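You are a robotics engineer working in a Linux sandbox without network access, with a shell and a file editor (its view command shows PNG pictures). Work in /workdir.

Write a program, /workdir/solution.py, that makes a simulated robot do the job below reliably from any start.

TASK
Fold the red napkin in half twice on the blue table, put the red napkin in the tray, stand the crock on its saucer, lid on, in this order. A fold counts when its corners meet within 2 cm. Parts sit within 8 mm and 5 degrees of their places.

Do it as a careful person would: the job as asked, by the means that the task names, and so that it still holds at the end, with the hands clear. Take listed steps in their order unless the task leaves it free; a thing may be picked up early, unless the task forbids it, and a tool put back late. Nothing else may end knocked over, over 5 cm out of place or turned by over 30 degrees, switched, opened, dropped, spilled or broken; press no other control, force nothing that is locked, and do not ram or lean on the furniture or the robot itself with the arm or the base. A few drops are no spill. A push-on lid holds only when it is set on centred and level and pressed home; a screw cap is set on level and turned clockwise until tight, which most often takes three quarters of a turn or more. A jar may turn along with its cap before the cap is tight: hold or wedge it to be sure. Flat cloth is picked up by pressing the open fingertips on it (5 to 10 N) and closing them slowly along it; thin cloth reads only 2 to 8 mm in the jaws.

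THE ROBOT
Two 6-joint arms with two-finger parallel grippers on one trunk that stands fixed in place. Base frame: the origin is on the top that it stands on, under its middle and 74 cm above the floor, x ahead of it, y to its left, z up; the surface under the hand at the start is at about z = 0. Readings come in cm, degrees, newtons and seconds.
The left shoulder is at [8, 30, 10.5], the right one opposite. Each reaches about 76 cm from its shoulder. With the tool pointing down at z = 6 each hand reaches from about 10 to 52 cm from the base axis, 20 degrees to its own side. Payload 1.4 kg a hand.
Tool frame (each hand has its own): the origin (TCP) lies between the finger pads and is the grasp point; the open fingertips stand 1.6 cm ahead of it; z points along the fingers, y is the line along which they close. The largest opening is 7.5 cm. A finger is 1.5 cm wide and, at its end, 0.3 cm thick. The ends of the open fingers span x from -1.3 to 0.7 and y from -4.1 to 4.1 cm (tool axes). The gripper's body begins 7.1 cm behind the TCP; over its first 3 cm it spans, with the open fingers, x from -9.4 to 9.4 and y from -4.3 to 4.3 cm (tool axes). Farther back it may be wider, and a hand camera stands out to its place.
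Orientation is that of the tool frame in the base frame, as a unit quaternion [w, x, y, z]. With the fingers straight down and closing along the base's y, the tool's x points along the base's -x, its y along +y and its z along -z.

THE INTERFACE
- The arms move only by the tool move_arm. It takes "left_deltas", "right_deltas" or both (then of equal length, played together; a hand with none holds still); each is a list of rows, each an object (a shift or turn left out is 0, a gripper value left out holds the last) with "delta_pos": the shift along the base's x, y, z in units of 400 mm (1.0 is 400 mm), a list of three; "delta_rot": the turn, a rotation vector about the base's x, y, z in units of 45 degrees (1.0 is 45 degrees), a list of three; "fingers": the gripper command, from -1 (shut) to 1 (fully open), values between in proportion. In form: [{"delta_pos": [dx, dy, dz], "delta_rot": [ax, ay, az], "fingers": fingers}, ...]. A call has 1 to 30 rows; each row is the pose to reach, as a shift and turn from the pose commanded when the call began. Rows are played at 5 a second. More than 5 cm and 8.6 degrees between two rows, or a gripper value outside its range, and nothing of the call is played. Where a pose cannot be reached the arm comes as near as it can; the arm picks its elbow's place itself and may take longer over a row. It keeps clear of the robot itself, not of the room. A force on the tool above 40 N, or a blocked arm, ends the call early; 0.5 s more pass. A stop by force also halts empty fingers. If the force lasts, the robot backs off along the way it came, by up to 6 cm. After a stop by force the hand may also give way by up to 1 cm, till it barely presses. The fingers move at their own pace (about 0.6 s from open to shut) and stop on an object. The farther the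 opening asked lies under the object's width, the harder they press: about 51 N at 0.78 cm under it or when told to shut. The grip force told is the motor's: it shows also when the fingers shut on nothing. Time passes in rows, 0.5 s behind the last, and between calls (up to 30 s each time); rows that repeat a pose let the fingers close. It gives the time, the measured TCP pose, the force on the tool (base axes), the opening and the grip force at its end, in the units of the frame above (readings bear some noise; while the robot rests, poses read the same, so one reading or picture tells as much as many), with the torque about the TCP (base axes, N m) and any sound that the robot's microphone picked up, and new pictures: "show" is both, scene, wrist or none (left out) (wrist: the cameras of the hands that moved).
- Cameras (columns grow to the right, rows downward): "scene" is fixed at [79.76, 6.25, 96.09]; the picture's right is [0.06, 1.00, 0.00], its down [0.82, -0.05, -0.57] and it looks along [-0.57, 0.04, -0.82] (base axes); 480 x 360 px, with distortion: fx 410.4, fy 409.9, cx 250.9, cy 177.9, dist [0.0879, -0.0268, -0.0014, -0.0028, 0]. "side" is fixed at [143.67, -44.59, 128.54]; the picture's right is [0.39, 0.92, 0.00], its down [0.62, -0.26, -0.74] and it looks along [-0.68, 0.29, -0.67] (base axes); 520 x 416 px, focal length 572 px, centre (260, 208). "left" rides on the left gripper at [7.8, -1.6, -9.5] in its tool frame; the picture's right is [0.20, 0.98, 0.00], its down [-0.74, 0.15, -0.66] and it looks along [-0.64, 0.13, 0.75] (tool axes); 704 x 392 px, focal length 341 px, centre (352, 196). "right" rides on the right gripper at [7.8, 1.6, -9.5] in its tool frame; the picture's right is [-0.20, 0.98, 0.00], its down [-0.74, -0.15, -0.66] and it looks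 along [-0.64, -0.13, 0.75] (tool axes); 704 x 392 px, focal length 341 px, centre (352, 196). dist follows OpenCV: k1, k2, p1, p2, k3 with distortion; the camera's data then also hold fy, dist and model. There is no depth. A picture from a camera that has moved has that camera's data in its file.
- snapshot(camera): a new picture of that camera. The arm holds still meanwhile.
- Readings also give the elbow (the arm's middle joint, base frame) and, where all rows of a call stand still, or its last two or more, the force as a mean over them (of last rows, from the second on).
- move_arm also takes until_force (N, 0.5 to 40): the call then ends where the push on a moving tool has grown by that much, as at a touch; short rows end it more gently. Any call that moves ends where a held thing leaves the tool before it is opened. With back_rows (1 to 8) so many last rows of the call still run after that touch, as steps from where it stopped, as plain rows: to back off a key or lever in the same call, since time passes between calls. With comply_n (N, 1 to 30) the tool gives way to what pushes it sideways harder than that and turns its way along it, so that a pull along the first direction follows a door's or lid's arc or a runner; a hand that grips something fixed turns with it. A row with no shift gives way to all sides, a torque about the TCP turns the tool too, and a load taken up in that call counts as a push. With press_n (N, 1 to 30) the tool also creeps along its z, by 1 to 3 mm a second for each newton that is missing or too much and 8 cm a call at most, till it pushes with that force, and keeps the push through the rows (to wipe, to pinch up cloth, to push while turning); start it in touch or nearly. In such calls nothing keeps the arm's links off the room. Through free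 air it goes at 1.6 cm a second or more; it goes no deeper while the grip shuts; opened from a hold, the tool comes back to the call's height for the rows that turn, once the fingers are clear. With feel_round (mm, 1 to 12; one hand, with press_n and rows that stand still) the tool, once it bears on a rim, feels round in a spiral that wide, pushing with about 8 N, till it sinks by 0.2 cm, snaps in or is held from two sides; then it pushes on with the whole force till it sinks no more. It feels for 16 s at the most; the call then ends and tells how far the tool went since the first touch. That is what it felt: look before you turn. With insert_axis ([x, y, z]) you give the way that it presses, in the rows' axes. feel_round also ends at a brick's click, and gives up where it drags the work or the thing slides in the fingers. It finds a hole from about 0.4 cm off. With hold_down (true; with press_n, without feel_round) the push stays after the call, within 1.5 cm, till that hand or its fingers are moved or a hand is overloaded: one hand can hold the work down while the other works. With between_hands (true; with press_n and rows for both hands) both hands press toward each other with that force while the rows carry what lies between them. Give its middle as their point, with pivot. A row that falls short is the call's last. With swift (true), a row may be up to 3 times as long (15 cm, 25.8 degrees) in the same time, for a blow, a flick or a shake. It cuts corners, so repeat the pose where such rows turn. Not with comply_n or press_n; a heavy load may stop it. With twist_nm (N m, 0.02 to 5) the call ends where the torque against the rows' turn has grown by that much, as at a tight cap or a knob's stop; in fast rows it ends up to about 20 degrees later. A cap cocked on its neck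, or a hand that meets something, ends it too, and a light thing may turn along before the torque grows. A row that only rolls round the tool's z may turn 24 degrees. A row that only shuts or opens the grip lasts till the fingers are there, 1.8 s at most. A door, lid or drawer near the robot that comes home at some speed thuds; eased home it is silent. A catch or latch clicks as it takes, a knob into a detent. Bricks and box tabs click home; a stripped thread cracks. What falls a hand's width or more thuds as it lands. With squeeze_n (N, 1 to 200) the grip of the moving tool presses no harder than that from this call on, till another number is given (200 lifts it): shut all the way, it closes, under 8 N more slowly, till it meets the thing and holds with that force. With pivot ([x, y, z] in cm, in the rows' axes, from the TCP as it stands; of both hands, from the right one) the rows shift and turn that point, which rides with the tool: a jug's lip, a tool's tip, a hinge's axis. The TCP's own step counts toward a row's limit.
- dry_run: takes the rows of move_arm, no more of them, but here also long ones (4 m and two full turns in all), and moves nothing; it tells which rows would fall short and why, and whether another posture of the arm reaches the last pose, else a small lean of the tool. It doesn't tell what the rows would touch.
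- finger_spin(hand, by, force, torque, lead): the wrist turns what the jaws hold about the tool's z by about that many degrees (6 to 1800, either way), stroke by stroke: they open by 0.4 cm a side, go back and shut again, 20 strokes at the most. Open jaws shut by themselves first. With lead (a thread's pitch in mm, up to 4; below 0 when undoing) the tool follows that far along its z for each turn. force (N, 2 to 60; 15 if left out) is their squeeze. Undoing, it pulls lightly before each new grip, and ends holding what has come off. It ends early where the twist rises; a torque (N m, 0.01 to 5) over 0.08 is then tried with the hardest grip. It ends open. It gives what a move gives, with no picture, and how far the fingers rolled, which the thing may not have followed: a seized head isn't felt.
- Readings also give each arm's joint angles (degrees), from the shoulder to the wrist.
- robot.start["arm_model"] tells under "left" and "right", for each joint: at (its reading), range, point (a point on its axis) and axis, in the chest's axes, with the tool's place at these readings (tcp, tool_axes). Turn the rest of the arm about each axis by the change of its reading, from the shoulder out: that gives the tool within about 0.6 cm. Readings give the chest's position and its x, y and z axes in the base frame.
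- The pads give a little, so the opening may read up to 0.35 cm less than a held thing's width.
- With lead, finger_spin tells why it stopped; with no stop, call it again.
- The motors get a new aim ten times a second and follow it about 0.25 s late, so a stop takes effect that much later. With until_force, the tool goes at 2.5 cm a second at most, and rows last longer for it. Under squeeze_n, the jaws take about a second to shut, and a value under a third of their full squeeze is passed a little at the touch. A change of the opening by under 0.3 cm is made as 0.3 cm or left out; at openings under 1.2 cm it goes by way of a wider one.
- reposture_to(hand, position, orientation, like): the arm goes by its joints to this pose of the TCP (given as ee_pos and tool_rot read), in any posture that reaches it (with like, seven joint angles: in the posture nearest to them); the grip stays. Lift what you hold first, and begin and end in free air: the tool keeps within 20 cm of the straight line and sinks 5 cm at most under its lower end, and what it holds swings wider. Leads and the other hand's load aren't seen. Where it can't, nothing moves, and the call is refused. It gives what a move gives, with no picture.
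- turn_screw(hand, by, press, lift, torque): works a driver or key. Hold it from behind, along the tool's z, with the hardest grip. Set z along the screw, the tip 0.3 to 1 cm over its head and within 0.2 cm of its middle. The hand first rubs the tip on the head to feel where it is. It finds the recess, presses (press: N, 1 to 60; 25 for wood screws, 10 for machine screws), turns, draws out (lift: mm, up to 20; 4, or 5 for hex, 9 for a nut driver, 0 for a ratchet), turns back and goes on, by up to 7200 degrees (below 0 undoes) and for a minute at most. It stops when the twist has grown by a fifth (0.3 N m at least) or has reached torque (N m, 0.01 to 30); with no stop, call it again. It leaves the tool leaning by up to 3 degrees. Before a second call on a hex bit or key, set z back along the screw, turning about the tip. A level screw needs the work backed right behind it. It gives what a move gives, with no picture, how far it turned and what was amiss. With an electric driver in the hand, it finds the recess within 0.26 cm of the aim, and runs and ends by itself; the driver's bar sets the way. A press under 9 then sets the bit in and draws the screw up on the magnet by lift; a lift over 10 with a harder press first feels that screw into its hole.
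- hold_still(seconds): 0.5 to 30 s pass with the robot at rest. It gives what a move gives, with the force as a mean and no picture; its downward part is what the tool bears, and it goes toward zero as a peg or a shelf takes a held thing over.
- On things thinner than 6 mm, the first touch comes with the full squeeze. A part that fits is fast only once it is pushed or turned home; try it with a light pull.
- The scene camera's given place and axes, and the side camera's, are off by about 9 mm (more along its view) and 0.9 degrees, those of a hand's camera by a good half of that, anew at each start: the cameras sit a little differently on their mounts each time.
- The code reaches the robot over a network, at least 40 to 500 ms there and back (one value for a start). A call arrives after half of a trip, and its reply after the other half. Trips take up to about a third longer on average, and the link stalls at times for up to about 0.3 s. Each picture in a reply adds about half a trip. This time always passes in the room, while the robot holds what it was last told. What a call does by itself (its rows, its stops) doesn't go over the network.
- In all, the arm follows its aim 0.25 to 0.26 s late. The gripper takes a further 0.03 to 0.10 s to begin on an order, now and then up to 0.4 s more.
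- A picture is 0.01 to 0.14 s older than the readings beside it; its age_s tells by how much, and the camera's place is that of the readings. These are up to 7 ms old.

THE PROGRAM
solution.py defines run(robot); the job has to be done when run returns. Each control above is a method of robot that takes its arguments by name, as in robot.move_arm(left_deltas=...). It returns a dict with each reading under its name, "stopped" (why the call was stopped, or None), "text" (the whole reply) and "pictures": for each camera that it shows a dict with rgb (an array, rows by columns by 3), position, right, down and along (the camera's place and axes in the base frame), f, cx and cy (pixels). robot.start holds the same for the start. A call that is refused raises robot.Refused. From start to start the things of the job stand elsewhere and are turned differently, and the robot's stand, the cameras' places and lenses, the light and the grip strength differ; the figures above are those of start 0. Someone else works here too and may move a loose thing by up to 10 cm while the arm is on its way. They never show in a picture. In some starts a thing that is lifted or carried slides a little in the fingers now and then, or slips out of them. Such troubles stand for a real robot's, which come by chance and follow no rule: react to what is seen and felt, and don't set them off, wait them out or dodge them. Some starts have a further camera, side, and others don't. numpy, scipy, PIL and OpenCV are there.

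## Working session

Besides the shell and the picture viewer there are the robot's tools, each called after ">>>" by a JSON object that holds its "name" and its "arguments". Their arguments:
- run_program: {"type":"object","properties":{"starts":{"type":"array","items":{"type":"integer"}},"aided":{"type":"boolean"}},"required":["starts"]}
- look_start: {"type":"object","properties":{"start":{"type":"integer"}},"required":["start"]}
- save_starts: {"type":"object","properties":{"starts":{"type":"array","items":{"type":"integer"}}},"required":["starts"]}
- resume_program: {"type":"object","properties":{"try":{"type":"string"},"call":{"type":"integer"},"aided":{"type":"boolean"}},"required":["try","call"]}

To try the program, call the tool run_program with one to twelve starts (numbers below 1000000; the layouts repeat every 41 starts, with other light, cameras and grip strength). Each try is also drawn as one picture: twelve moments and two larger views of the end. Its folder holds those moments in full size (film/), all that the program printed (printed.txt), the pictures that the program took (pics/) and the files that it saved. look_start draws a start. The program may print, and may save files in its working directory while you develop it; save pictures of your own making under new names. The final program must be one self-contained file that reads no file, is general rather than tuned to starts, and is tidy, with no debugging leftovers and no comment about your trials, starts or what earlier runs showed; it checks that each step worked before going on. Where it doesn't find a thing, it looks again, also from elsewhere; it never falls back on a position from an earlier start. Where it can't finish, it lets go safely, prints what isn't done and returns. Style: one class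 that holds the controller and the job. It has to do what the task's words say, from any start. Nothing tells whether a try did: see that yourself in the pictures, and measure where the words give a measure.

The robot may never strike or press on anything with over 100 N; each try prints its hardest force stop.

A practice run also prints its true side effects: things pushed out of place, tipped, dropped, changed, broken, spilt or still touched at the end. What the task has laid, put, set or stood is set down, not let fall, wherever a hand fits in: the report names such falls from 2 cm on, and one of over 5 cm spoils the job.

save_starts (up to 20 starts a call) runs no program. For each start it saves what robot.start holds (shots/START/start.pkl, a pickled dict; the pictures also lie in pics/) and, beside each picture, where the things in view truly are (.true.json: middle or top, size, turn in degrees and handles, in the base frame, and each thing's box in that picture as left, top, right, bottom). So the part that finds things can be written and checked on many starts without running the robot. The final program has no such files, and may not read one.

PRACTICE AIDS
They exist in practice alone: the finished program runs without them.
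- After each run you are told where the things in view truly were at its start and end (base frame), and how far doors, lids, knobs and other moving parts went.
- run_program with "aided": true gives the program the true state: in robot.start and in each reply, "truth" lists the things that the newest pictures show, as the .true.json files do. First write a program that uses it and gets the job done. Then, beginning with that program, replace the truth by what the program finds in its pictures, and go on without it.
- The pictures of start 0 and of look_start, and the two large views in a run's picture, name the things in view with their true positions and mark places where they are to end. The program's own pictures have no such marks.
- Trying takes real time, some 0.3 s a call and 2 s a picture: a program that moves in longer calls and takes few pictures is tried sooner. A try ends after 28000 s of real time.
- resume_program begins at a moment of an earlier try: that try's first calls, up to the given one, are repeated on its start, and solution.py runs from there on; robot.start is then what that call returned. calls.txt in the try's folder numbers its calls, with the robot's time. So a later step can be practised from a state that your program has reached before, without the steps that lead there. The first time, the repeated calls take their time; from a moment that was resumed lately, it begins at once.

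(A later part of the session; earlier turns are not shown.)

```bash
cd /workdir; cat dev/p1_geom.py; cat dev/p4_base.py
```

```text
import math
from collections import namedtuple

import cv2
import numpy as np
from scipy import ndimage, optimize, spatial
from scipy.spatial.transform import Rotation

HANDS = ("left", "right")
OTHER = {"left": "right", "right": "left"}
MIRROR = {"left": np.ones(6), "right": np.array([-1.0, 1, 1, 1, -1, -1])}
UP = np.array([0.0, 0.0, 1.0])
DOWN = np.diag([-1.0, 1.0, -1.0])
BASE = {"left": np.array([6.0, 30.0]), "right": np.array([6.0, -30.0])}
# Balls that cover the gripper, its camera and its fingers (tool frame: x, y, z, radius).
GRIPPER = np.array([[-4.4, 0, -16.6, 5.5], [-4.4, 0, -10, 5.5], [3, 0, -12, 3], [9, 0, -11.5, 3],
                    [-2, 0, -4.5, 4.5], [0, 0, 0, 1.6]])
APART = 5.5  # least gap between the two arms
POLE = np.array([[0, 0, z, 5.0] for z in range(0, 80, 8)])


def vec(*a):
    return np.array(a, float)


def unit(v):
    v = np.asarray(v, float)
    return v / max(np.linalg.norm(v), 1e-9)


def turn(axis, degrees):
    return Rotation.from_rotvec(unit(axis) * math.radians(degrees)).as_matrix()


def rotvec(R):
    return Rotation.from_matrix(R).as_rotvec(degrees=True)


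def from_quat(q):
    return Rotation.from_quat([q[1], q[2], q[3], q[0]]).as_matrix()


def to_quat(R):
    q = Rotation.from_matrix(R).as_quat()
    return [float(q[3]), float(q[0]), float(q[1]), float(q[2])]


def heading(v):
    return math.degrees(math.atan2(v[1], v[0]))


def wrap(a, period=360.0):
    return (a + period / 2) % period - period / 2


def tool(yaw, lean=0.0, toward=None):
    """Tool frame turned by yaw about the vertical, its fingers leaning toward a heading."""
    toward = math.radians(yaw if toward is None else toward)
    return turn([math.sin(toward), -math.cos(toward), 0], lean) @ turn(UP, yaw) @ DOWN


def dipped(R, low):
    """The tool tilted so that its finger toward a level vector is the lower one, by as many degrees as that is long."""
    return turn(np.cross(UP, R[:, 1]), low[:2] @ R[:2, 1]) @ R


def aligned(x, z):
    """The tool frame with this x whose fingers point as nearly as can be along z."""
    x = unit(x)
    z = unit(z - (z @ x) * x)
    return np.column_stack([x, np.cross(z, x), z])


def joints(hand, p, R):
    """Base, shoulder, elbow, wrist pitch, wrist yaw and roll angles of a tool pose; out of reach, the arm is straight."""
    x, z = R[:, 0], R[:, 2]
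    w = p - 4.4 * x - 16.63 * z
    az = math.atan2(w[1] - BASE[hand][1], w[0] - BASE[hand][0])
    rad, lat = vec(math.cos(az), math.sin(az), 0), vec(-math.sin(az), math.cos(az), 0)
    pitch = math.atan2(z @ rad, z[2]) % (2 * math.pi)
    r = math.hypot(*(w[:2] - BASE[hand])) - 2.0 - 7.4 * math.sin(pitch)
    h = w[2] - 10.5 - 7.4 * math.cos(pitch)
    bend = math.acos(max(-1.0, min(1.0, (r * r + h * h - 26.4 ** 2 - 25.22 ** 2) / (2 * 26.4 * 25.22))))
    shoulder = math.atan2(r, h) - math.atan2(25.22 * math.sin(bend), 26.4 + 25.22 * math.cos(bend))
    elbow = bend + math.radians(13.76)
    x0 = math.cos(pitch) * rad - math.sin(pitch) * UP
    roll = math.atan2(x @ np.cross(z, x0), x @ x0)
    return np.degrees([az, shoulder, elbow, pitch - shoulder - elbow, math.asin(np.clip(z @ lat, -1, 1)), roll])


def forward(hand, q):
    """Tool pose at the angles that joints() gives."""
    az, shoulder, elbow, wrist, side, roll = np.radians(q)
    rad, lat = vec(math.cos(az), math.sin(az), 0), vec(-math.sin(az), math.cos(az), 0)
    link = lambda a: math.sin(a) * rad + math.cos(a) * UP
    pitch = shoulder + elbow + wrist
    w = vec(*BASE[hand], 10.5) + 2 * rad + 26.4 * link(shoulder)
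    w = w + 25.22 * link(shoulder + elbow - math.radians(13.76)) + 7.4 * link(pitch)
    z = math.cos(side) * link(pitch) + math.sin(side) * lat
    x0 = link(pitch + math.pi / 2)
    x = math.cos(roll) * x0 + math.sin(roll) * np.cross(z, x0)
    return w + 4.4 * x + 16.63 * z, np.column_stack([x, np.cross(z, x), z])


def slack(q):
    """Degrees between joint angles and their nearest limit."""
    return min(140 - abs(q[0]), q[1] + 35, 112 - q[1], q[2] - 30, 170 - q[2],
               87 - abs(q[3]), 85 - abs(q[4]), 117 - abs(q[5]))


def body(hand, q):
    """The arm as balls: rows of x, y, z and radius."""
    az, shoulder, elbow = np.radians(q[:3])
    rad = vec(math.cos(az), math.sin(az), 0)
    link = lambda a: math.sin(a) * rad + math.cos(a) * UP
    s = vec(*BASE[hand], 10.5) + 2 * rad
    e = s + 26.4 * link(shoulder)
    w = e + 25.22 * link(shoulder + elbow - math.radians(13.76))
    p, R = forward(hand, q)
    arm = [s, (s + e) / 2, e, (2 * e + w) / 3, (e + 2 * w) / 3, w]
    return np.vstack([np.c_[arm, np.full(6, 5.5)], np.c_[p + GRIPPER[:, :3] @ R.T, GRIPPER[:, 3]]])


def gap(a, b):
    """Least distance between two sets of balls."""
    return (np.linalg.norm(a[:, None, :3] - b[None, :, :3], axis=2) - a[:, None, 3] - b[None, :, 3]).min()


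def unhindered(hand, q):
    """Whether the arm, in this posture, keeps off its own base and the robot's pole."""
    balls = body(hand, q)
    return gap(balls[7:], np.vstack([balls[:2], [*BASE[hand], 4, 5]])) > 0.6 and gap(balls[2:], POLE) > 3.5


# ---------------------------------------------------------------- controller and job

class Unfinished(Exception):
    """A step of the job could not be done."""


REST = {"left": vec(20, -15, 65, 80, 0, 0), "right": vec(-20, -15, 65, 80, 0, 0)}
SWEEP = [vec(az, -10, 65, 82, 28 * way, 105 * way) for az, way in ((-10, -1), (30, 1), (70, -1), (-30, 1), (20, 0), (85, 1))]
HOME = joints("left", vec(39, 30, 11), DOWN)  # the posture at which the tool's place reads true
SPREAD = np.r_[0.4, 0.4, 0.4, 2.3, 1.3, 2.2, np.full(3, 0.38), np.full(3, 0.35), np.full(3, 0.17)]


class Job:
    def __init__(self, robot):
        self.robot = robot
        self.state = robot.start
        self.errors = {h: np.zeros(15) for h in HANDS}
        self.errors.update(scene=np.zeros(6), side=np.zeros(6))
        self.aim = {h: self.reading(h) for h in HANDS}
        self.jaws = {h: 7.5 for h in HANDS}
        self.adrift = set()  # hands whose aim is known only roughly, since a row fell short
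        self.holding = set()  # hands that have pinched the napkin and not let it go
        self.places = {}
        self.disturbed = False  # whether a thing has been moved since room for the napkin was chosen
        self.loose = None  # where the open corners of the folded napkin lie
        self.lookouts = {}
        self.blues = {}  # of each camera, the bluest colour in each of its pictures

    # ------------------------------------------------------------ moving

    def reading(self, hand):
        return vec(*self.state[hand + "_ee_pos"]), from_quat(self.state[hand + "_tool_rot"])

    def angles(self, hand):
        return joints(hand, *self.reading(hand))

    def pose(self, hand):
        return self.true(hand, self.angles(hand))

    def shift(self, hand, e):
        return forward(hand, HOME)[0] - forward(hand, HOME + e[:6])[0] + e[12:]

    def true(self, hand, q, errors=None):
        """Where the tool truly is at these readings; the errors are of joints, camera mount and tool."""
        e = self.errors[hand] if errors is None else errors
        p, R = forward(hand, q + e[:6])
        return p + self.shift(hand, e), R

    def width(self, hand):
        return self.state[hand + "_width"]

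    def posture(self, hand, p, R):
        """Joint readings that truly put the tool at p, turned as nearly to R as the arm reaches; or None."""
        offsets = self.errors[hand][:6]
        p = p - self.shift(hand, self.errors[hand])
        axis = np.cross(vec(*(p[:2] - BASE[hand]), 0), UP)
        for extra in sorted(np.arange(-70, 125, 1.5), key=abs):
            leaning = turn(axis, extra) @ R
            q = joints(hand, p, leaning)
            for _ in range(3):
                if abs(q[5]) > 113:
                    leaning = turn(leaning[:, 2], math.copysign(112, q[5]) - q[5]) @ leaning
                    q = joints(hand, p, leaning)
            if slack(q - offsets) > 0 and unhindered(hand, q):
                return q - offsets
        return None

    def command(self, hand, p, R):
        q = self.posture(hand, p, R)
        if q is None:
            raise Unfinished("a place is out of reach")
        return q

    def exactly(self, hand, p, R, margin=1.0):
        """The arm's balls if it reaches this very pose, else None."""
        q = joints(hand, p - self.shift(hand, self.errors[hand]), R)
        if slack(q - self.errors[hand][:6]) > margin and unhindered(hand, q):
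            return body(hand, q)
        return None

    def leeway(self, poses):
        """The least shift along x that brings all of these (hand, place, turn) into reach."""
        for x in sorted(np.arange(-15, 15.1, 1.5), key=lambda x: abs(x - 0.1)):
            if all(self.posture(hand, p + (x, 0, 0), R) is not None for hand, p, R in poses):
                return vec(x, 0, 0)
        raise Unfinished("a place is out of reach")

    def within_reach(self, hand, p, R):
        """This pose of an empty hand, shifted along x as far as need be, or else with the tool upright."""
        try:
            return p + self.leeway([(hand, p, R)]), R
        except Unfinished:
            R = tool(heading(p[:2] - BASE[hand]))
            return p + self.leeway([(hand, p, R)]), R

    def play(self, tracks, jaws=None, rest=0, **options):
        """Send each hand through its joint angles, a row each; jaws gives openings in cm, one or one a row."""
        count = max(len(t) for t in tracks.values()) + rest
        for first in range(0, count, 30):
            rows, aim, widths = {}, {}, {}
            for hand, track in tracks.items():
                p0, R0 = self.aim[hand]
                opening = np.broadcast_to((jaws or {}).get(hand, self.jaws[hand]), count)
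                rows[hand + "_deltas"] = []
                for k in range(first, min(count, first + 30)):
                    p, R = aim[hand] = forward(hand, track[min(k, len(track) - 1)])
                    widths[hand] = float(opening[k])
                    rows[hand + "_deltas"].append({"delta_pos": ((p - p0) / 40).tolist(),
                                                   "delta_rot": (rotvec(R @ R0.T) / 45).tolist(),
                                                   "fingers": min(1.0, widths[hand] / 3.75 - 1)})
            try:
                self.state = self.robot.move_arm(**rows, **options)
            except self.robot.Refused as refusal:
                raise Unfinished(f"a move was refused ({refusal})") from refusal
            self.aim.update(aim)
            self.jaws.update(widths)
            if self.state["stopped"] or "out of reach" in self.state["text"]:
                for hand in tracks:
                    if self.state["stopped"] or "short by 0.0 cm" not in self.state["text"]:
                        self.aim[hand] = self.reading(hand)
                    else:
                        self.aim[hand] = self.aim[hand][0], self.reading(hand)[1]
                if not self.state["stopped"]:
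                    self.adrift.update(tracks)
                return False
        return True

    def thin(self, routes, step):
        """Rows along finely sampled joint routes, none longer than step cm or the matching turn."""
        def resampled(route, marks, way):
            return np.array([np.interp(marks, way, joint) for joint in np.transpose(route)]).T
        routes = {h: resampled(r, np.arange(2 * len(r) - 1) / 2, range(len(r))) for h, r in routes.items()}
        lengths = []
        for hand, route in routes.items():
            poses = [forward(hand, q) for q in route]
            lengths.append([max(np.linalg.norm(b[0] - a[0]) / step,
                                np.linalg.norm(rotvec(b[1] @ a[1].T)) / max(7.5, 1.65 * step))
                            for a, b in zip(poses, poses[1:])])
        way = np.r_[0, np.cumsum(np.max(lengths, axis=0) + 1e-6)]
        marks = np.linspace(0, way[-1], math.ceil(way[-1]) + 1)[1:]
        return {h: resampled(r, marks, way) for h, r in routes.items()}

    def aimed(self, hand):
        return joints(hand, *self.aim[hand])

    def route(self, hand, goal):
        """Joint angles on the way to these, with the hand kept up."""
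        route = np.linspace(self.aimed(hand), goal, 21)
        floor = min(forward(hand, route[0])[0][2], forward(hand, goal)[0][2], 14)
        for q in route[1:-1]:
            while forward(hand, q)[0][2] < floor and q[1] > -30:
                q[1] -= 1
        return route

    def swing(self, goals, jaws=None, step=8.0, **options):
        """Go by the joints to these angles, with empty hands; by way of their rest if the arms would come close."""
        left, right = (self.route(h, goals.get(h, self.aimed(h)))[2:-2:2] for h in HANDS)
        idle = [h for h in HANDS if h not in self.holding]
        if idle and min(gap(body("left", a), body("right", b)) for a, b in zip(left, right)) < APART - 1:
            self.play(self.thin({h: self.route(h, REST[h]) for h in idle}, step), swift=True)
        return self.play(self.thin({h: self.route(h, q) for h, q in goals.items()}, step), jaws, swift=step > 4.6, **options)

    def rest(self, *hands):
        """Take empty hands out of the way."""
        if any(np.abs(self.aimed(h) - REST[h]).max() > 0.1 for h in hands):
            self.swing({h: REST[h] for h in hands})
        for hand in self.adrift.intersection(hands):
            p, R = self.aim[hand] = forward(hand, REST[hand])
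            self.state = self.robot.reposture_to(hand=hand, position=p.tolist(), orientation=to_quat(R),
                                                 like=self.state[hand + "_joint angles"])
            self.adrift.remove(hand)

    def glide(self, ways, jaws=None, step=4.0, **options):
        """Take each hand in straight lines through its list of true poses."""
        routes = {}
        for hand, way in ways.items():
            way = [self.true(hand, self.aimed(hand))] + list(way)
            route = [self.aimed(hand)]
            for (p0, R0), (p1, R1) in zip(way, way[1:]):
                spin = rotvec(R1 @ R0.T)
                for s in np.linspace(0, 1, 9)[1:]:
                    R = Rotation.from_rotvec(spin * s, degrees=True).as_matrix() @ R0
                    q = self.posture(hand, p0 + (p1 - p0) * s, R)
                    route.append(route[-1] if q is None else q)
            routes[hand] = route
        return self.play(self.thin(routes, step), jaws, **options)

    def settle(self, goals, within=0.15, tries=3):
        """Take out what the soft joints lag behind these true poses."""
        for _ in range(tries):
            tracks = {}
            for hand, (p, R) in goals.items():
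                q = self.posture(hand, p, R)
                if q is not None and np.linalg.norm(self.pose(hand)[0] - p) > within:
                    tracks[hand] = [self.aimed(hand) + np.clip(q - self.angles(hand), -2, 2)]
                    tracks[hand][0][3] = min(tracks[hand][0][3], 87.0)
            if not tracks or not self.play(tracks):
                break

    def hold(self, jaws, rows=1, **options):
        return self.play({h: [self.aimed(h)] * rows for h in jaws}, jaws, **options)

    # ------------------------------------------------------------ seeing

    def placed(self, view, errors=None):
        """The view with its camera where it truly was."""
        e = self.errors[view["name"]] if errors is None else errors
        if view["name"] in HANDS:
            p, R = self.true(view["name"], view["q"], e)
            at, axes = self.mount(view["name"], e)
            return dict(view, at=p + R @ at, axes=axes @ R.T)
        spin = Rotation.from_rotvec(e[3:], degrees=True).as_matrix()
        return dict(view, at=view["given"][0] + e[:3], axes=view["given"][1] @ spin.T)

    def mount(self, hand, errors=None):
        e = self.errors[hand] if errors is None else errors
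        return CAMERA_AT[hand] + e[6:9], CAMERA_AXES[hand] @ Rotation.from_rotvec(e[9:12], degrees=True).as_matrix().T

    def view(self, name, picture):
        rgb = np.asarray(picture["rgb"])
        smooth = cv2.GaussianBlur(rgb.astype(np.float32), (0, 0), 0.8)
        view = {"name": name, "rgb": rgb, "f": picture["f"], "fy": picture.get("fy", picture["f"]),
                "cx": picture["cx"], "cy": picture["cy"], "dist": picture.get("dist"),
                "given": (vec(*picture["position"]), np.array([picture["right"], picture["down"], picture["along"]])),
                "colours": log_colours(rgb), "warm": smooth[..., 0] - smooth[..., 2], "free": np.ones(rgb.shape[:2], np.uint8)}
        self.blues.setdefault(name, []).append(bluest(view["colours"]))
        self.paint(view)
        if name in HANDS:
            view["q"], view["width"] = self.angles(name), self.width(name)
            view["free"] = unhidden(*self.mount(name), view["width"], 7 if self.errors[name].any() else 20)
        return self.placed(view)

    def paint(self, view):
        """Tell the materials in a picture by comparison with the table, the bluest thing in its camera's first pictures."""
        seen, known = bluest(view["colours"]), max(self.blues[view["name"]][:5], key=blueness)
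        view["tints"] = view["colours"] - (seen if abs(blueness(seen - known)) < 0.1 else known)
        view["is"] = materials(view["tints"])

    def look(self, name):
        return self.view(name, self.robot.snapshot(camera=name)["pictures"][name])

    def lookout_table(self, hand):
        """Random postures at base angle 0 from which the hand camera looks downward."""
        if hand not in self.lookouts:
            rng = np.random.default_rng(0)
            rows = []
            for q in rng.uniform([0, -28, 32, 55, -55, -112], [0, 65, 125, 82, 55, 112], (4000, 6)):
                p, R = forward(hand, q)
                at, axes = p + R @ CAMERA_AT[hand], CAMERA_AXES[hand] @ R.T
                if p[2] > 13 and at[2] > 17 and axes[2, 2] < -0.45 and p[0] > 16:
                    rows.append((q, at - vec(*BASE[hand], 0), axes, p[2]))
            self.lookouts[hand] = [np.array(column) for column in zip(*rows)]
        return self.lookouts[hand]

    def lookout(self, hand, points, width, unlike=(), other=None, above=13):
        """Joint angles from which the hand camera shows these points best."""
        qs, at, axes, height = self.lookout_table(hand)
        free = unhidden(*self.mount(hand), width, 18)
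        free[:14], free[-14:], free[:, :14], free[:, -14:] = 0, 0, 0, 0
        local = points[::1 + len(points) // 24] - vec(*BASE[hand], 0)
        ranked = []
        for az in np.clip(heading(local.mean(0)) + np.arange(-30, 31, 10), -95, 95):
            sight = (local @ turn(UP, az))[None] - at[:, None]
            d = sight @ axes.transpose(0, 2, 1)
            uv = (vec(352, 196) + 340.7 * d[..., :2] / np.maximum(d[..., 2:], 0.5)).astype(int)
            seen = free[np.clip(uv[..., 1], 0, 391), np.clip(uv[..., 0], 0, 703)]
            far = np.linalg.norm(sight, axis=2)
            merit = (seen * np.minimum(1, 30 / far) * (sight[..., 2] / far) ** 2).mean(1) * seen.mean(1) ** 2
            q = qs + vec(az, 0, 0, 0, 0, 0)
            score = merit * np.exp(-np.abs(q - self.aimed(hand)).max(1) / 400) * (height > above)
            for used in unlike:
                score = score * step_up(np.abs(q - used).max(1), 0, 110)
            order = np.argsort(-score)
            ranked += [(score[i], q[i]) for i in np.r_[order[:40], order[40:600:8]]]
        others = body(OTHER[hand], self.aimed(OTHER[hand]) if other is None else other)
        for score, q in sorted(ranked, key=lambda r: -r[0]):
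            way = np.linspace(q, self.aimed(hand), 7)[:5]
            if all(gap(body(hand, on_way), others) > APART + 1 and unhindered(hand, on_way) for on_way in way):
                return q - self.errors[hand][:6]
        return REST[hand]

    # ------------------------------------------------------------ finding the things, and the arms' errors

    def visit(self, goals, width=7.5):
        """Pictures from the hand cameras at these joint angles."""
        self.swing(goals, {h: width for h in goals}, step=9.0, rest=1)
        return [self.look(h) for h in goals]

    def find_things(self, views):
        taken = []
        for name, room in (("tray", 15), ("saucer", 8), ("lid", 7), ("crock", 7), ("napkin", 0)):
            self.places[name] = spot(views, name, taken)
            if self.places[name] is not None:
                taken.append((self.places[name], room))
        return len(taken) == 5

    def survey(self):
        """Find every thing, and fit the errors of joints and cameras to the things' outlines."""
        views = [self.view(n, p) for n, p in self.state["pictures"].items()]
        self.glide({h: [(self.pose(h)[0] + 5 * UP, turn(self.pose(h)[1][:, 1], -15) @ self.pose(h)[1])] for h in HANDS})
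        for k, posture in enumerate(SWEEP):
            views += self.visit({h: posture * MIRROR[h] for h in HANDS})
            if k in (1, 2):
                views += [self.look(n) for n in ("scene", "side") if n in self.robot.start["pictures"]]
            for view in views if k else ():
                self.paint(view)
            if k and self.find_things(views):
                break
        else:
            raise Unfinished("not found: " + ", ".join(n for n, p in self.places.items() if p is None))
        self.calibrate(views, (30, 14, 7))
        used = {h: [v["q"] for v in views if v["name"] == h] for h in HANDS}
        for k in range(4):
            goals = {}
            for hand in HANDS:
                near = sorted(STUFF, key=lambda n: np.linalg.norm(self.places[n][:2] - BASE[hand]))
                near = [n for n in near if np.linalg.norm(self.places[n][:2] - BASE[hand]) < 48] or near[:1]
                name = near[k % len(near)]
                goals[hand] = self.lookout(hand, outline(name, self.places[name])[::4], 7.5, used[hand][1:],
                                           goals.get(OTHER[hand], REST[OTHER[hand]]))
                used[hand].append(goals[hand])
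            views += self.visit(goals)
        self.calibrate(views, (14, 7, 4))
        self.inside = table_top([self.placed(v) for v in views])

    def spotted(self, views, name):
        """A thing's rough place in these pictures, away from the other things; or None."""
        others = [n for n in STUFF if n != name and name != "napkin"]
        return spot(views, name, [(self.places[n], 15 if n == "tray" else 4) for n in others])

    def search(self, name):
        """Look round the table for a thing whose place is not known any more."""
        self.rest(*HANDS)
        views = [self.look("scene")]
        for posture in SWEEP:
            views += self.visit({h: posture * MIRROR[h] for h in HANDS}, 0.0)
            found = self.spotted(views, name)
            if found is not None:
                self.places[name] = found
                return
        raise Unfinished(f"the {name} is not to be seen")

    def watch(self, view, names=STUFF):
        """Follow the rigid things that a picture of the scene shows away from their places; which they are."""
        moved = []
        for name in names:
            found = measure([view], name, self.places[name])
            rough = self.spotted([view], name) if found is None else None
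            found = found if rough is None else measure([view], name, rough)
            if found is not None and 1.5 < np.linalg.norm((found - self.places[name])[:2]) < 13:
                self.places[name] = found
                moved.append(name)
        self.disturbed |= bool(moved)
        return moved

    def calibrate(self, views, reaches):
        """Least squares over the errors of arms and cameras and the places of the rigid things."""
        names = list(self.errors) + list(STUFF)
        value = lambda n: self.errors[n] if n in self.errors else self.places[n]
        ends = np.cumsum([len(value(n)) for n in names])
        part = {n: np.arange(end - len(value(n)), end) for n, end in zip(names, ends)}
        x = np.concatenate([value(n) for n in names])
        mean, spread = x.copy(), np.full(len(x), 3.0)
        for n in self.errors:
            mean[part[n]], spread[part[n]] = 0, SPREAD if n in HANDS else 0.6
        spread[[part[n][2] for n in RIMS]] = 0.01
        tips = {(h, side): [] for h in HANDS for side in (-1, 1)}
        for view in views:
            if view["name"] in HANDS and view["width"] > 7.3:
                for side, uv in view.setdefault("tips", fingertips(view)).items():
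                    tips[view["name"], side].append(uv)

        def tip_misfit(hand, side, uv):
            def misfit(x):
                at, axes = self.mount(hand, x[part[hand]])
                return (project(dict(HAND_LENS, at=at, axes=axes), tip_point(side, 7.5))[0] - uv) / 1.2
            return misfit, part[hand][6:12], 99.0, 1.0

        def rim_misfit(view, reach):
            now = self.placed(view, x[part[view["name"]]])
            seen = {n: rim_edges(now, n, x[part[n]], reach if view["name"] in HANDS else reach / 2) for n in STUFF}
            seen = {n: s for n, s in seen.items() if len(s[0]) > 7}

            def misfit(x):
                now = self.placed(view, x[part[view["name"]]])
                return np.concatenate([((project(now, outline(n, x[part[n]])[k])[0] - uv) * normal).sum(1)
                                       for n, (k, uv, normal) in seen.items()])
            count = sum(len(s[0]) for s in seen.values())
            noise = 1.5 if view["name"] in HANDS else 0.7
            return misfit, np.concatenate([part[n] for n in [view["name"], *seen]]), reach / 3, \
                min(1, 10 / count) / noise ** 2 if count else 0

        for reach in reaches:
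            terms = [tip_misfit(h, side, np.median(uv, axis=0)) for (h, side), uv in tips.items() if uv]
            terms += [t for t in (rim_misfit(v, reach) for v in views) if t[3]]
            slopes = [np.transpose([(f(x + 0.01 * (np.arange(len(x)) == i)) - f(x)) * 100 for i in used])
                      for f, used, _, _ in terms]
            for _ in range(6):
                H, g = np.diag(spread ** -2), (x - mean) / spread ** 2
                for (f, used, scale, weight), J in zip(terms, slopes):
                    r = f(x)
                    w = weight / (1 + (r / scale) ** 2)
                    H[np.ix_(used, used)] += J.T @ (J * w[:, None])
                    g[used] += J.T @ (w * r)
                x = x - np.linalg.solve(H, g)
        for n in names:
            value(n)[:] = x[part[n]]
```

```bash
cd /workdir; for r in 027 028 029 030 031; do echo "== $r"; ls runs/${r}_start1804 | tr '\n' ' '; echo; tail -30 runs/${r}_start1804/printed.txt | cut -c1-170; done
```

```text
== 027
calls.txt film film.png log.txt pics printed.txt solution.py trace.pkl 
EXC
== 028
calls.txt film film.png log.txt pics printed.txt solution.py trace.pkl 
[5 280s]    ! move_arm ['right hand out of reach, approached as far as the arm can: row 4 (row 4: joint 6 at its end (1 is at the shoulder); short by
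[9 287s] P before (2.0, 2.5) [0.  0.  0.8] [1.6 1.  0.1] [1.8 1.6 0.2] [1.5 1.1 0.2] top 2.2
[9 287s] slack 32.76486376342578 edge [32.24 10.56] inner [ 0.22 -0.98]
[15 297s] lower tip -3 -2.63 [31.53 13.1   1.03] [0.6, 1.4, 1.2]
[16 298s] lower tip -1.7 -1.77 [31.84 12.29  0.25] [0.6, 2.3, 4.4]
[17 299s] lower tip -0.5 -0.44 [32.1  10.98  0.09] [1.8, 2.4, 2.3]
[18 301s] lower tip 1.0 0.84 [32.19  9.69  0.05] [-0.6, 2.0, 2.2]
[19 302s] lower tip 2.0 1.93 [32.36  8.61  0.06] [-3.8, 1.6, 1.1]
[20 302s] P pushed (1.9, 2.5) [0.  0.  0.8] [1.5 1.  0.1] [1.7 1.7 0.3] [1.4 1.1 0.2] top 2.2
[21 304s] shut left [32.75  8.91  2.21] lag [ 0.05 -0.16  0.4 ] F [-0.9, 0.0, 1.8] w 0.0
[22 304s] P shut (1.9, 2.4) [0.  0.  0.8] [1.5 1.  0.1] [1.7 1.6 0.3] [1.4 1.1 0.2] top 2.2
[24 305s] P lifted (1.9, 2.5) [0.  0.  0.8] [1.5 1.  0.1] [1.7 1.7 0.3] [1.4 1.1 0.2] top 2.2

EXC
== 029
calls.txt film film.png log.txt pics printed.txt solution.py trace.pkl 
[5 280s]    ! move_arm ['right hand out of reach, approached as far as the arm can: row 4 (row 4: joint 6 at its end (1 is at the shoulder); short by
[9 287s] P before (2.0, 2.5) [0.  0.  0.8] [1.6 1.  0.1] [1.8 1.6 0.2] [1.5 1.1 0.2] top 2.2
[9 287s] slack 30.38637620845995 edge [32.1 10.7] inner [ 0.26 -0.97]

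EXC
== 030
calls.txt film film.png log.txt pics printed.txt solution.py trace.pkl 
[0 278s] variant edge 7.5 7.5 6.0 0.5 1.3 5.0 30
[8 287s] P before (2.0, 2.5) [0.  0.  0.8] [1.6 1.  0.1] [1.8 1.6 0.2] [1.5 1.1 0.2] top 2.2
[16 296s]    ! move_arm ['stopped in row 7 (left hand): the held thing left the tool; the commanded pose is now the measured one']

EXC
== 031
calls.txt film film.png log.txt pics printed.txt solution.py trace.pkl 
[0 278s] variant corner 7.5 5.5 4.2 0.45 5.5 0.5 5.0 30
[8 287s] P before (2.0, 2.5) [0.  0.  0.8] [1.6 1.  0.1] [1.8 1.6 0.2] [1.5 1.1 0.2] top 2.2
[16 300s] shut left [28.74  7.04  1.88] lag [-0.19  0.09  1.68] F [-5.4, 4.53, 8.78] w 0.39
[18 302s] P lifted (1.9, 2.5) [0.  0.  0.8] [1.5 0.9 0.1] [1.8 1.6 0.3] [1.5 1.  0.2] top 3.3
[21 315s] P held (3.1, 3.9) [0. 0. 2.] [0.8 0.4 0.7] [1.1 3.5 0.7] [-0.3  0.7  0.9] top 4.1
[27 320s] P tray (3.0, 4.3) [0.  0.  1.4] [1.  1.1 0.7] [1.1 4.1 0.7] [-0.1  1.2  0.8] top 5.2
```

```bash
cd /workdir; ls runs/028_start1804/pics runs/029_start1804/pics; cat tmp/mp.py; cat tmp/v.sh; tail -5 runs/029_start1804/log.txt | cut -c1-200; tail -3 runs/028_start1804/solution.py
```

```text
runs/028_start1804/pics:
241_right.json
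241_right.png
242_scene.json
242_scene.png
244_left.json
244_left.png
245_scene.json
245_scene.png
247_right.json
247_right.png
249_right.json
249_right.png
250_scene.json
250_scene.png
261_left.json
261_left.png
264_left.json
264_left.png
266_left.json
266_left.png

runs/029_start1804/pics:
241_right.json
241_right.png
242_scene.json
242_scene.png
244_left.json
244_left.png
245_scene.json
245_scene.png
247_right.json
247_right.png
249_right.json
249_right.png
250_scene.json
250_scene.png
# mp.py RUN COLS H name[:x0,y0,x1,y1] ... : montage of pictures (cropped), each scaled to height H
import cv2,numpy as np,glob,sys
d=glob.glob(f'/workdir/runs/{sys.argv[1]}*')[0]; cols,H=int(sys.argv[2]),int(sys.argv[3]); ims=[]
for a in sys.argv[4:]:
    n,*c=a.split(':'); im=cv2.imread(glob.glob(f'{d}/pics/{n}*.png')[0])
    if c: x0,y0,x1,y1=map(int,c[0].split(',')); im=im[y0:y1,x0:x1]
    im=cv2.resize(im,(im.shape[1]*H//im.shape[0],H),interpolation=cv2.INTER_CUBIC); cv2.putText(im,n,(3,14),0,0.5,(0,255,255),1); ims.append(im)
rows=[np.hstack(ims[i:i+cols]) for i in range(0,len(ims),cols)]; W=max(r.shape[1] for r in rows)
cv2.imwrite('/workdir/tmp/m.png',np.vstack([np.pad(r,((0,0),(0,W-r.shape[1]),(0,0))) for r in rows]))
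#!/bin/bash
cd /workdir; cp dev/$1 dev/xv.py; echo "$2" >> dev/xv.py; dev/build.sh xv.py
    touch = {h: vec(*(xy - 1.5 * R[:2, 2]), self.level(xy) + 0.5 * abs(R[2, 0])) for h, (xy, R, _) in grips.items()}
                                 ~^^^^^^^
TypeError: 'NoneType' object is not subscriptable

[11 291s] real 21


KIND, ALONG, LEAN, OPEN, HOVER, PUSH, HOLD, STAY, HIGH = "edge", 7.5, 50, 3.6, 0.2, 2.0, 0, 0.25, 5.0
```

```bash
cd /workdir; rm -f tmp/m.png; python3 tmp/mp.py 028_start1804 2 392 261 264 266 250:100,100,400,300
```

```text
(no output)
```

View /workdir/tmp/m.png

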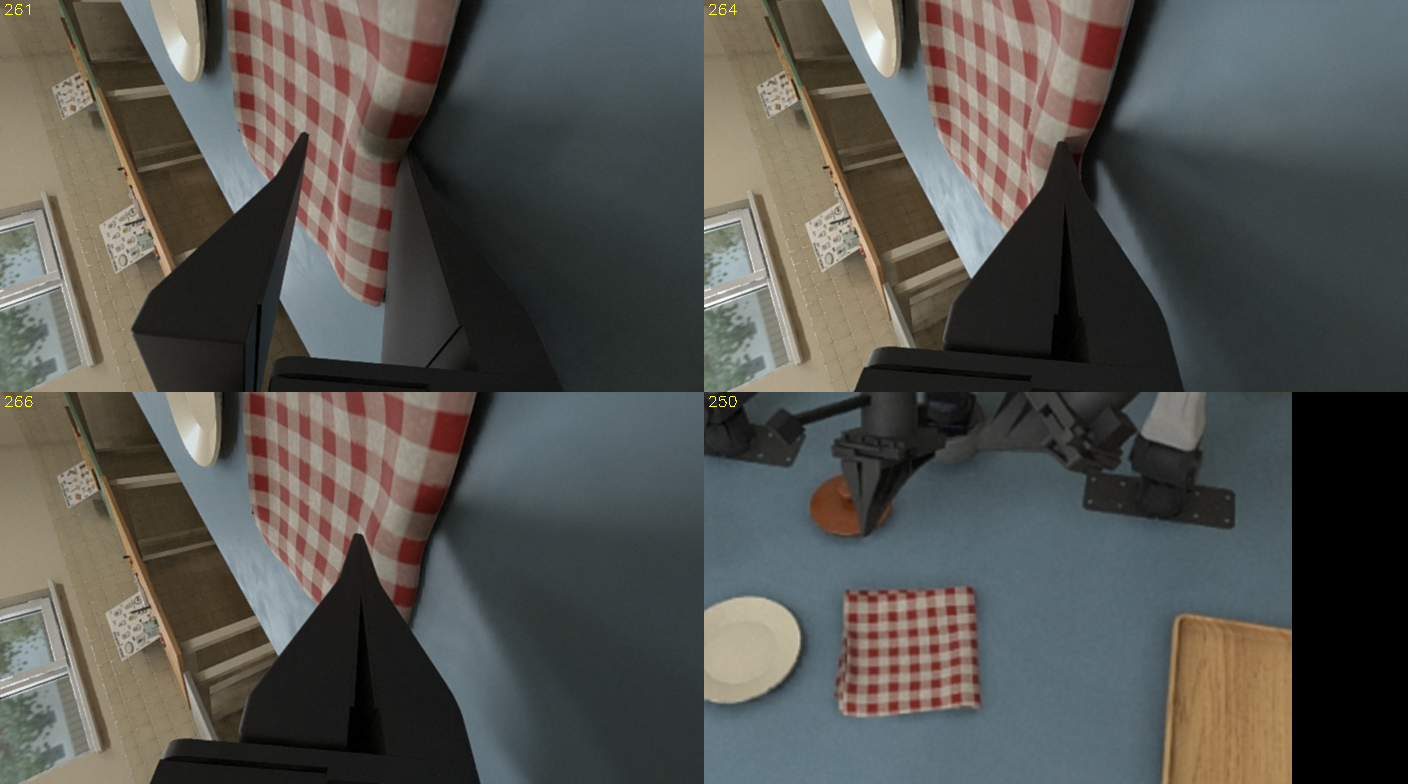

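```bash
cd /workdir; sed -n 1,110p dev/p2_vision.py; cat dev/dev_tail.py; grep " P " runs/041_start1804/log.txt | cut -c1-160; cat dev/x24.py
```

```text
# ---------------------------------------------------------------- cameras and colours

CAMERA_AT = {"left": vec(7.83, -1.6, -9.5), "right": vec(7.83, 1.6, -9.5)}
CAMERA_AXES = {"left": np.array([[0.203, 0.979, 0], [-0.739, 0.153, -0.656], [-0.642, 0.133, 0.755]]),
               "right": np.array([[-0.203, 0.979, 0], [-0.739, -0.153, -0.656], [-0.642, -0.133, 0.755]])}
HAND_LENS = {"f": 340.7, "fy": 340.7, "cx": 352.0, "cy": 196.0, "dist": None}
FINGER = np.array([[0.6, 0, 1.7], [0.6, 0.4, 1.7], [-0.7, 0, 1.7], [0.6, 2.9, -5.9], [0.6, 0, -7.1],
                   [0.6, 2.9, -7.1], [-7, 0, -7.1], [-7, 2.9, -7.1]])


def project(view, points):
    """Pixels and depths of points."""
    d = (np.asarray(points, float) - view["at"]) @ view["axes"].T
    depth = d[..., 2]
    x, y = d[..., 0] / np.maximum(depth, 0.5), d[..., 1] / np.maximum(depth, 0.5)
    if view["dist"] is not None:
        k1, k2, p1, p2, k3 = view["dist"]
        r2 = np.minimum(x * x + y * y, 1.5)
        k = 1 + r2 * (k1 + r2 * (k2 + r2 * k3))
        x, y = x * k + 2 * p1 * x * y + p2 * (r2 + 2 * x * x), y * k + p1 * (r2 + 2 * y * y) + 2 * p2 * x * y
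    return np.stack([view["cx"] + view["f"] * x, view["cy"] + view["fy"] * y], -1), depth


def sample(image, uv, fill=0):
    uv = np.clip(np.asarray(uv, np.float32) - 0.5, -9, 9999)
    if uv.ndim == 2:
        return sample(image, uv[None] + 0.5, fill)[0]
    return cv2.remap(image, uv[..., 0], uv[..., 1], cv2.INTER_LINEAR, borderValue=(fill,) * 4)


def plane(origin, step, shape, z):
    """Points of a level grid; rows run along x and columns along y."""
    i, j = np.indices(shape)
    return np.dstack([origin[0] + i * step, origin[1] + j * step, np.full(shape, float(z))])


def unhidden(at, axes, width, margin):
    """Pixels of a hand camera (placed in the tool frame) that the fingers leave free."""
    free = np.ones((392, 704), np.uint8)
    for side in (-1, 1):
        uv = project(dict(HAND_LENS, at=at, axes=axes), (FINGER + [0, width / 2, 0]) * [1, side, 1])[0]
        cv2.fillConvexPoly(free, cv2.convexHull(uv.astype(np.int32)), 0)
    free[335:, 150:570] = 0
    return cv2.erode(free, np.ones((2 * margin + 1,) * 2, np.uint8))


def log_colours(rgb):
    """Log red/green, log blue/green and log brightness."""
    log = np.log(cv2.GaussianBlur(rgb.astype(np.float32), (0, 0), 0.6) + 4)
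    return np.dstack([log[..., 0] - log[..., 1], log[..., 2] - log[..., 1], log[..., 1]])


def blueness(colour):
    return colour[..., 1] - colour[..., 0]


def bluest(colours):
    """The colour of the bluest large part of a picture."""
    coarse = colours[::3, ::3]
    lit = coarse[coarse[..., 2] >= min(4.0, np.median(coarse[..., 2]))]
    return np.median(lit[blueness(lit) > np.percentile(blueness(lit), 95) - 0.15], axis=0)


def step_up(x, lo, hi):
    return np.clip((x - lo) / (hi - lo), 0, 1)


def materials(t):
    """How much each pixel looks like each material, by its log colour less the table's."""
    a, b, light = t[..., 0], t[..., 1], t[..., 2]
    redness, warmth = a + 1.3 * b, a - b
    lit = step_up(light, -1.5, -1.1)
    return {"table": step_up(-warmth, -0.22, -0.12) * step_up(light, -0.9, -0.6),
            "clay": step_up(a, 0.45, 0.58) * step_up(-b, 0.28, 0.38) * step_up(-redness, -0.45, -0.3) * lit,
            "rust": step_up(a, 0.32, 0.45) * step_up(-b, 0.15, 0.25) * step_up(-redness, -0.5, -0.35) * lit,
            "wood": step_up(-b, 0.3, 0.4) * step_up(a, 0.24, 0.3) * step_up(-a, -0.6, -0.5) * step_up(light, -0.8, -0.5),
            "cream": step_up(-b, 0.08, 0.15) * step_up(b, -0.42, -0.35) * step_up(-a, -0.36, -0.3) * step_up(light, -0.1, 0.15),
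            "glaze": step_up(-b, 0.15, 0.22) * step_up(b, -0.48, -0.4) * step_up(-a, -0.42, -0.35) * lit,
            "red": step_up(redness, 0.25, 0.45) * step_up(a, 0.45, 0.6) * step_up(light + a, -1.1, -0.7)}


# ---------------------------------------------------------------- the tray and the crockery

SIZES = {"saucer": (7.0, 1.6), "lid": (5.4, 4.0), "crock": (5.3, 6.5)}  # radius and height
RIMS = {"saucer": (7.0, 1.5), "lid": (5.4, 1.2), "crock": (4.75, 6.5)}  # the same of the edge that is measured
# Of a grasp: how far aside and how high it lies, its depth past the TCP, the opening before and the least after it.
GRASPS = {"crock": (5.0, 5.3, 0.3, 3.2, 0.1), "lid": (0.0, 3.4, 0.7, 5.0, 0.8)}
WELL, SEAT = 0.5, 5.7  # height of the crock's foot on the saucer, and of the lid's foot over the crock's
TRAY = (12.5, 2.0)  # mean half side and height of its rim
STUFF = {"saucer": "cream", "lid": "clay", "crock": "glaze", "tray": "wood"}  # what lies inside that edge
MAP_ORIGIN, MAP_STEP, MAP_SHAPE = (-12.0, -100.0), 0.5, (200, 400)


def ring(middle, radius, z=0.0):
    a = np.linspace(0, 2 * np.pi, 48, endpoint=False)
    return np.c_[middle[0] + radius * np.cos(a), middle[1] + radius * np.sin(a), np.full(48, z)]


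def outline(name, place):
    """Points round a thing's rim; place is its foot's x, y and z or, of the tray, x, y, turn and excess length."""
    if name in RIMS:
        return ring(place, RIMS[name][0], place[2] + RIMS[name][1])
    s = np.linspace(-0.85, 0.85, 16)
    one = np.ones(16)
    rim = np.vstack([np.c_[one, s], np.c_[-s, one], np.c_[-one, -s], np.c_[s, -one]])
    rim = rim * (TRAY[0] + vec(1, -1) * place[3])
    return np.c_[rim, np.full(64, TRAY[1])] @ turn(UP, place[2]).T + vec(place[0], place[1], 0)



import pickle, time, traceback, os
np.set_printoptions(precision=2, suppress=True, linewidth=200)
NAMES = {"saucer": "saucer", "lid": "crock lid", "crock": "soup crock", "tray": "tray", "napkin": "red napkin"}


class Spy:
    """Passes calls on to the robot and notes what comes back."""
    def __init__(self, robot, job):
        self._r, self._j, self.start, self.Refused = robot, job, robot.start, robot.Refused

    def __getattr__(self, name):
        def call(**kw):
            r = getattr(self._r, name)(**kw)
            self._j.note(name, kw, r)
            return r
        return call


def brief(x):
    if isinstance(x, np.ndarray):
        return str(np.round(x, 1).tolist()) if x.size < 10 else "..."
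    if isinstance(x, dict) and "rgb" in x:
        return "view"
    if isinstance(x, dict):
        return "{" + " ".join(f"{k[0]}:{brief(v)}" for k, v in x.items()) + "}"
    if isinstance(x, Shape):
        return f"shape{x.area:.0f}"
    if isinstance(x, (tuple, list)):
        return "(" + " ".join(brief(v) for v in x if not (isinstance(v, np.ndarray) and v.shape == (3, 3))) + ")"
    if isinstance(x, float):
        return f"{x:.2f}"
    return "" if callable(x) else str(x)


class Dev(Job):
    def __init__(self, robot):
        self.truth, self.calls, self.shots, self.t0, self.depth = {}, 0, 0, time.time(), 0
        self.logf = open("log.txt", "w")
        self.trace = open("trace.pkl", "wb")
        super().__init__(Spy(robot, self))
        self.calls = -1
        self.note("start", {}, robot.start)

    def note(self, name, kw, r):
        self.calls += 1
        for t in r.get("truth") or []:
            old = self.truth.get(t["name"])
            if old and t["name"] in ("saucer", "crock lid", "soup crock", "tray") and np.linalg.norm(np.subtract(old["centre"], t["centre"])) > 0.25:
                self.log("   moved", t["name"], old["centre"], t["centre"], "tilt", t["tilt"])
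            self.truth[t["name"]] = t
        if name not in ("snapshot", "start"):
            extra = [l[:220] for l in r["text"].split("\n") if not l.startswith(("left_", "right_", "time", "chest", "left joints", "right joints", "stops so far"))]
            if extra:
                self.log("   !", name, extra)
            if "left_ee_pos" in r:
                pickle.dump(("move", self.calls, {h: self.aimed(h) for h in HANDS}, {k: v for k, v in r.items() if k not in ("pictures", "text")}), self.trace)

    def log(self, *a):
        print(f"[{self.calls} {self.state['time']:.0f}s]" + " " * self.depth, *a, file=self.logf, flush=True)

    def view(self, name, picture):
        v = super().view(name, picture)
        pickle.dump(("view", self.calls, name, {k: x for k, x in picture.items() if k != "rgb"}, {k: x for k, x in self.state.items() if k not in ("pictures", "text")},
                     {k: x.copy() for k, x in self.errors.items()}, {k: None if x is None else np.array(x) for k, x in self.places.items()}, dict(self.truth)), self.trace)
        self.trace.flush()
        v["call"] = self.calls
        return v

    def say(self, h, tag=""):
        p, R = self.pose(h)
        self.log(tag, h, p, "lag", self.reading(h)[0] - self.aim[h][0], "F", self.state.get(h + "_mean force", self.state[h + "_force"]), "w", self.width(h))

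    def nap(self, tag=""):
        t = self.truth.get("red napkin")
        if t:
            C = np.array(t["own_corners"])
            d = lambda a, b: round(float(np.linalg.norm(C[a] - C[b])), 1)
            self.log("   nap", tag, t["own_corners"], t["lies_open"], t["top_z"], "sides", d(0, 1), d(2, 3), "|", d(1, 2), d(3, 0), "diag", d(0, 2), d(1, 3))
            return C

    def report_places(self):
        self.log("errors", self.errors["left"], self.errors["right"])
        if self.truth:
            self.log("place err", *[f"{n} {self.places[n][:2] - self.truth[NAMES[n]]['centre'][:2]}" for n in STUFF], "yaw", self.places["tray"][2])

    def survey(self):
        super().survey()
        self.report_places()

    def plan_zone(self):
        r = super().plan_zone()
        self.log("zone", self.middle, heading(self.axes[:, 0]), self.near, r)
        pickle.dump(("zone", self.calls, dict(middle=self.middle, axes=self.axes, near=self.near, far=self.far, inside=self.inside)), self.trace)
        return r

    def map_napkin(self, hands, guess, matters=None, **kw):
        shape = super().map_napkin(hands, guess, matters, **kw)
        box = corners(shape, self.axes[:, 0])
        self.log(f"map area {shape.area:.0f}", "box", brief(box), "sides", sides(box), "blunt", blunt(shape, box), f"ragged {ragged(shape.rim, box):.2f}")
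        self.nap()
        pickle.dump(("shape", self.calls, tuple(shape), self.truth.get("red napkin")), self.trace)
        return shape

    def pinch(self, grips, opening, *a, **kw):
        spots = super().pinch(grips, opening, *a, **kw)
        for h in grips:
            R = grips[h][1]
            self.log("pinch", h, brief(grips[h][0]), "at", spots[h], "op", opening, "y", brief(R[:, 1]), "z", brief(R[:, 2]), "w", self.width(h), offs(self, h))
        return spots

    def let_go(self, hands, *a):
        self.log("let_go", {h: brief(self.tip(h)) for h in hands}); self.nap("held")
        return super().let_go(hands, *a)

    def locate(self, name, hand):
        view = super().locate(name, hand); p = self.places[name]
        t = self.truth.get(NAMES[name])
        self.log("locate", name, hand, p, *(["err", p[:2] - t["centre"][:2], "foot", t["foot_top_z"], "tilt", t["tilt"]] if t else []))
        return view

    def watch(self, *a):
        moved = super().watch(*a)
        if moved:
            self.log("WATCH", {n: self.places[n] for n in moved})
        return moved

    def set_down(self, name, hand, *a):
        self.look(hand)
        super().set_down(name, hand, *a)
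        self.say(hand, "down")
        t = self.truth.get(NAMES[name])
        if t:
            self.log("down", t["centre"], t["foot_top_z"], t["tilt"])


def traced(name):
    inner = getattr(Dev, name)

    def call(self, *a, **kw):
        self.log(">", name, *map(brief, a))
        self.depth += 1
        try:
            r = inner(self, *a, **kw)
        except Unfinished as e:
            self.log("X", name, e)
            raise
        finally:
            self.depth -= 1
        if r is not None:
            self.log("<", name, brief(r))
        return r
    setattr(Dev, name, call)


for _n in ("spread", "open_out", "draw_out", "lay_out", "take_side", "shove", "smooth", "fold_once", "square_up", "fold_again", "to_tray", "put_down", "stack", "move", "make_way", "lay", "park"):
    if hasattr(Dev, _n):
        traced(_n)


def offs(j, h):
    if "red napkin" not in j.truth:
        return ""
    d = np.linalg.norm(np.array(j.truth["red napkin"]["own_corners"]) - j.tip(h), axis=1)
    return f"corner {d.argmin()} at {d.min():.1f}"


def run(robot):
    job = Dev(robot)
    try:
        experiment(job)
    except Exception:
        job.log(traceback.format_exc())
        print("EXC")
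    job.log("real", round(time.time() - job.t0))
[9 287s] P before (2.0, 2.5) [44.  -2.8  0.1] [42.4 -3.8  0.8] [43.9 -2.7  0.2] [44.2 -2.2  0.2]
[18 305s] P tip [37.72 51.78  2.77]
[25 311s] P tray (3.8, 5.3) [42.5 36.1  0.7] [40.6 36.1  1.5] [42.2 36.5  0.8] [44.7 39.4  0.7]
[32 321s] P shoved 2.0 F 8 (3.8, 5.4) [42.8 34.3  0.7] [40.9 34.2  1.5] [42.5 34.7  0.8] [45.  37.6  0.7]
[34 322s] P shoved 3.7 F 7 (3.3, 4.8) [43.1 33.6  0.7] [41.3 33.6  2.1] [42.1 33.6  0.8] [45.2 36.1  0.7]
[36 324s] P shoved 4.9 F 9 (2.7, 4.5) [43.1 33.6  0.6] [41.5 33.6  2.4] [42.  33.6  1.1] [45.4 35.1  0.7]
[38 325s] P shoved 6.3 F 8 (2.5, 4.1) [43.  33.6  0.6] [41.7 33.6  2.3] [42.2 33.6  1.3] [45.5 34.   0.7]
[40 326s] P shoved 6.9 F 9 (2.5, 4.2) [43.1 33.6  0.6] [41.7 33.6  2.3] [42.3 33.6  1.2] [45.5 34.2  0.7]
[50 336s] P lifted (2.5, 4.2) [43.  33.6  0.7] [41.7 33.6  2.3] [42.3 33.6  1.2] [45.5 34.1  0.7]


def experiment(j):
    try:
        trial(j)
    finally:
        print("".join(l[:150].rstrip() + "\n" for l in open("log.txt") if " P " in l or "] shut" in l or "!" in l and "joint 6" not in l or "variant" in l))


def trial(j):
    resume(j)
    j.look("scene")
    C = own(j)
    shape = j.map_napkin(HANDS, ring(j.places["napkin"], 10, 1.0), sharp=4.0)
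    box = corners(shape, j.axes[:, 0])
    box = np.roll(box, -np.linalg.norm(box - C[:, :2].mean(0), axis=1).argmin(), 0)
    if (box[3] - box[0])[1] < (box[1] - box[0])[1]:
        box = box[[0, 3, 2, 1]]

    def note(tag, *cams):
        for c in cams or ("scene",):
            j.look(c)
        C = own(j)
        j.log("P", tag, meet(j), *[np.round(c, 1) for c in C[[1, 0, 3, 2]]])
    note("before")
    hand = "left"
    _, hand, grip = j.tray_grip(box, [(np.zeros(2), 0)])
    j.rest("right")
    j.pinch({hand: grip}, 5.0, within=0.2)
    tray, spot, inner = j.places["tray"], j.tip(hand)[:2], grip.way
    way = max((turn(UP, tray[2] + 90 * k)[:2, 0] for k in range(4)), key=lambda w: w @ (unit(tray[:2] - spot) - 0.5 * inner))
    end, yaw, spin = tray[:2] + END * way, heading(j.pose(hand)[1][:, 1]) - 90, wrap(heading(way) - heading(-inner))
    far = np.linalg.norm(end - spot)
    curve = bezier([spot, spot - far / 4 * inner, end - far / 2.5 * way, end], 9)[1:]
    heights = np.minimum(5.0, 2.6 + np.linalg.norm(curve - end, axis=1) / 3)
    j.carry({hand: [(vec(*curve[k], heights[k]), tool(yaw + spin * min(1, (k + 1) / 6))) for k in range(8)]}, step=2.0)
    j.log("P tip", j.tip(hand))
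    j.let_go([hand], 3.0)
    j.map_napkin([hand], ring(tray, 10, 1.6), sharp=4.0)
    note("tray")
    side = square_to(np.array([way, 0 * way]), turn(UP, spin)[:2, :2] @ (box[1] - box[0]))[1]
    for u, v, opening, firmer, steps in SHOVES:
        point = own(j)[2, :2] + u * way + (v + opening / 2) * side
        R = j.stance(hand, point, side, max(opening, 1), REST["right"], askew=10)
        depth = j.press({hand: Grip(point, R, side)}, opening, within=0.2, firmer=firmer)[hand]
        for s in steps:
            j.nudge({hand: vec(*(-s * way), 0)}, step=0.8)
            note(f"shoved {(point - j.tip(hand)[:2]) @ way:.1f} F {j.state[hand + '_force'][2]:.0f}", hand)
        j.nudge({hand: -vec(*(j.aim[hand][0] - j.reading(hand)[0])[:2], 0)})
        j.nudge({hand: 8 * UP})
        j.map_napkin([hand], ring(tray, 10, 1.6), sharp=4.0)
        note("lifted")
```

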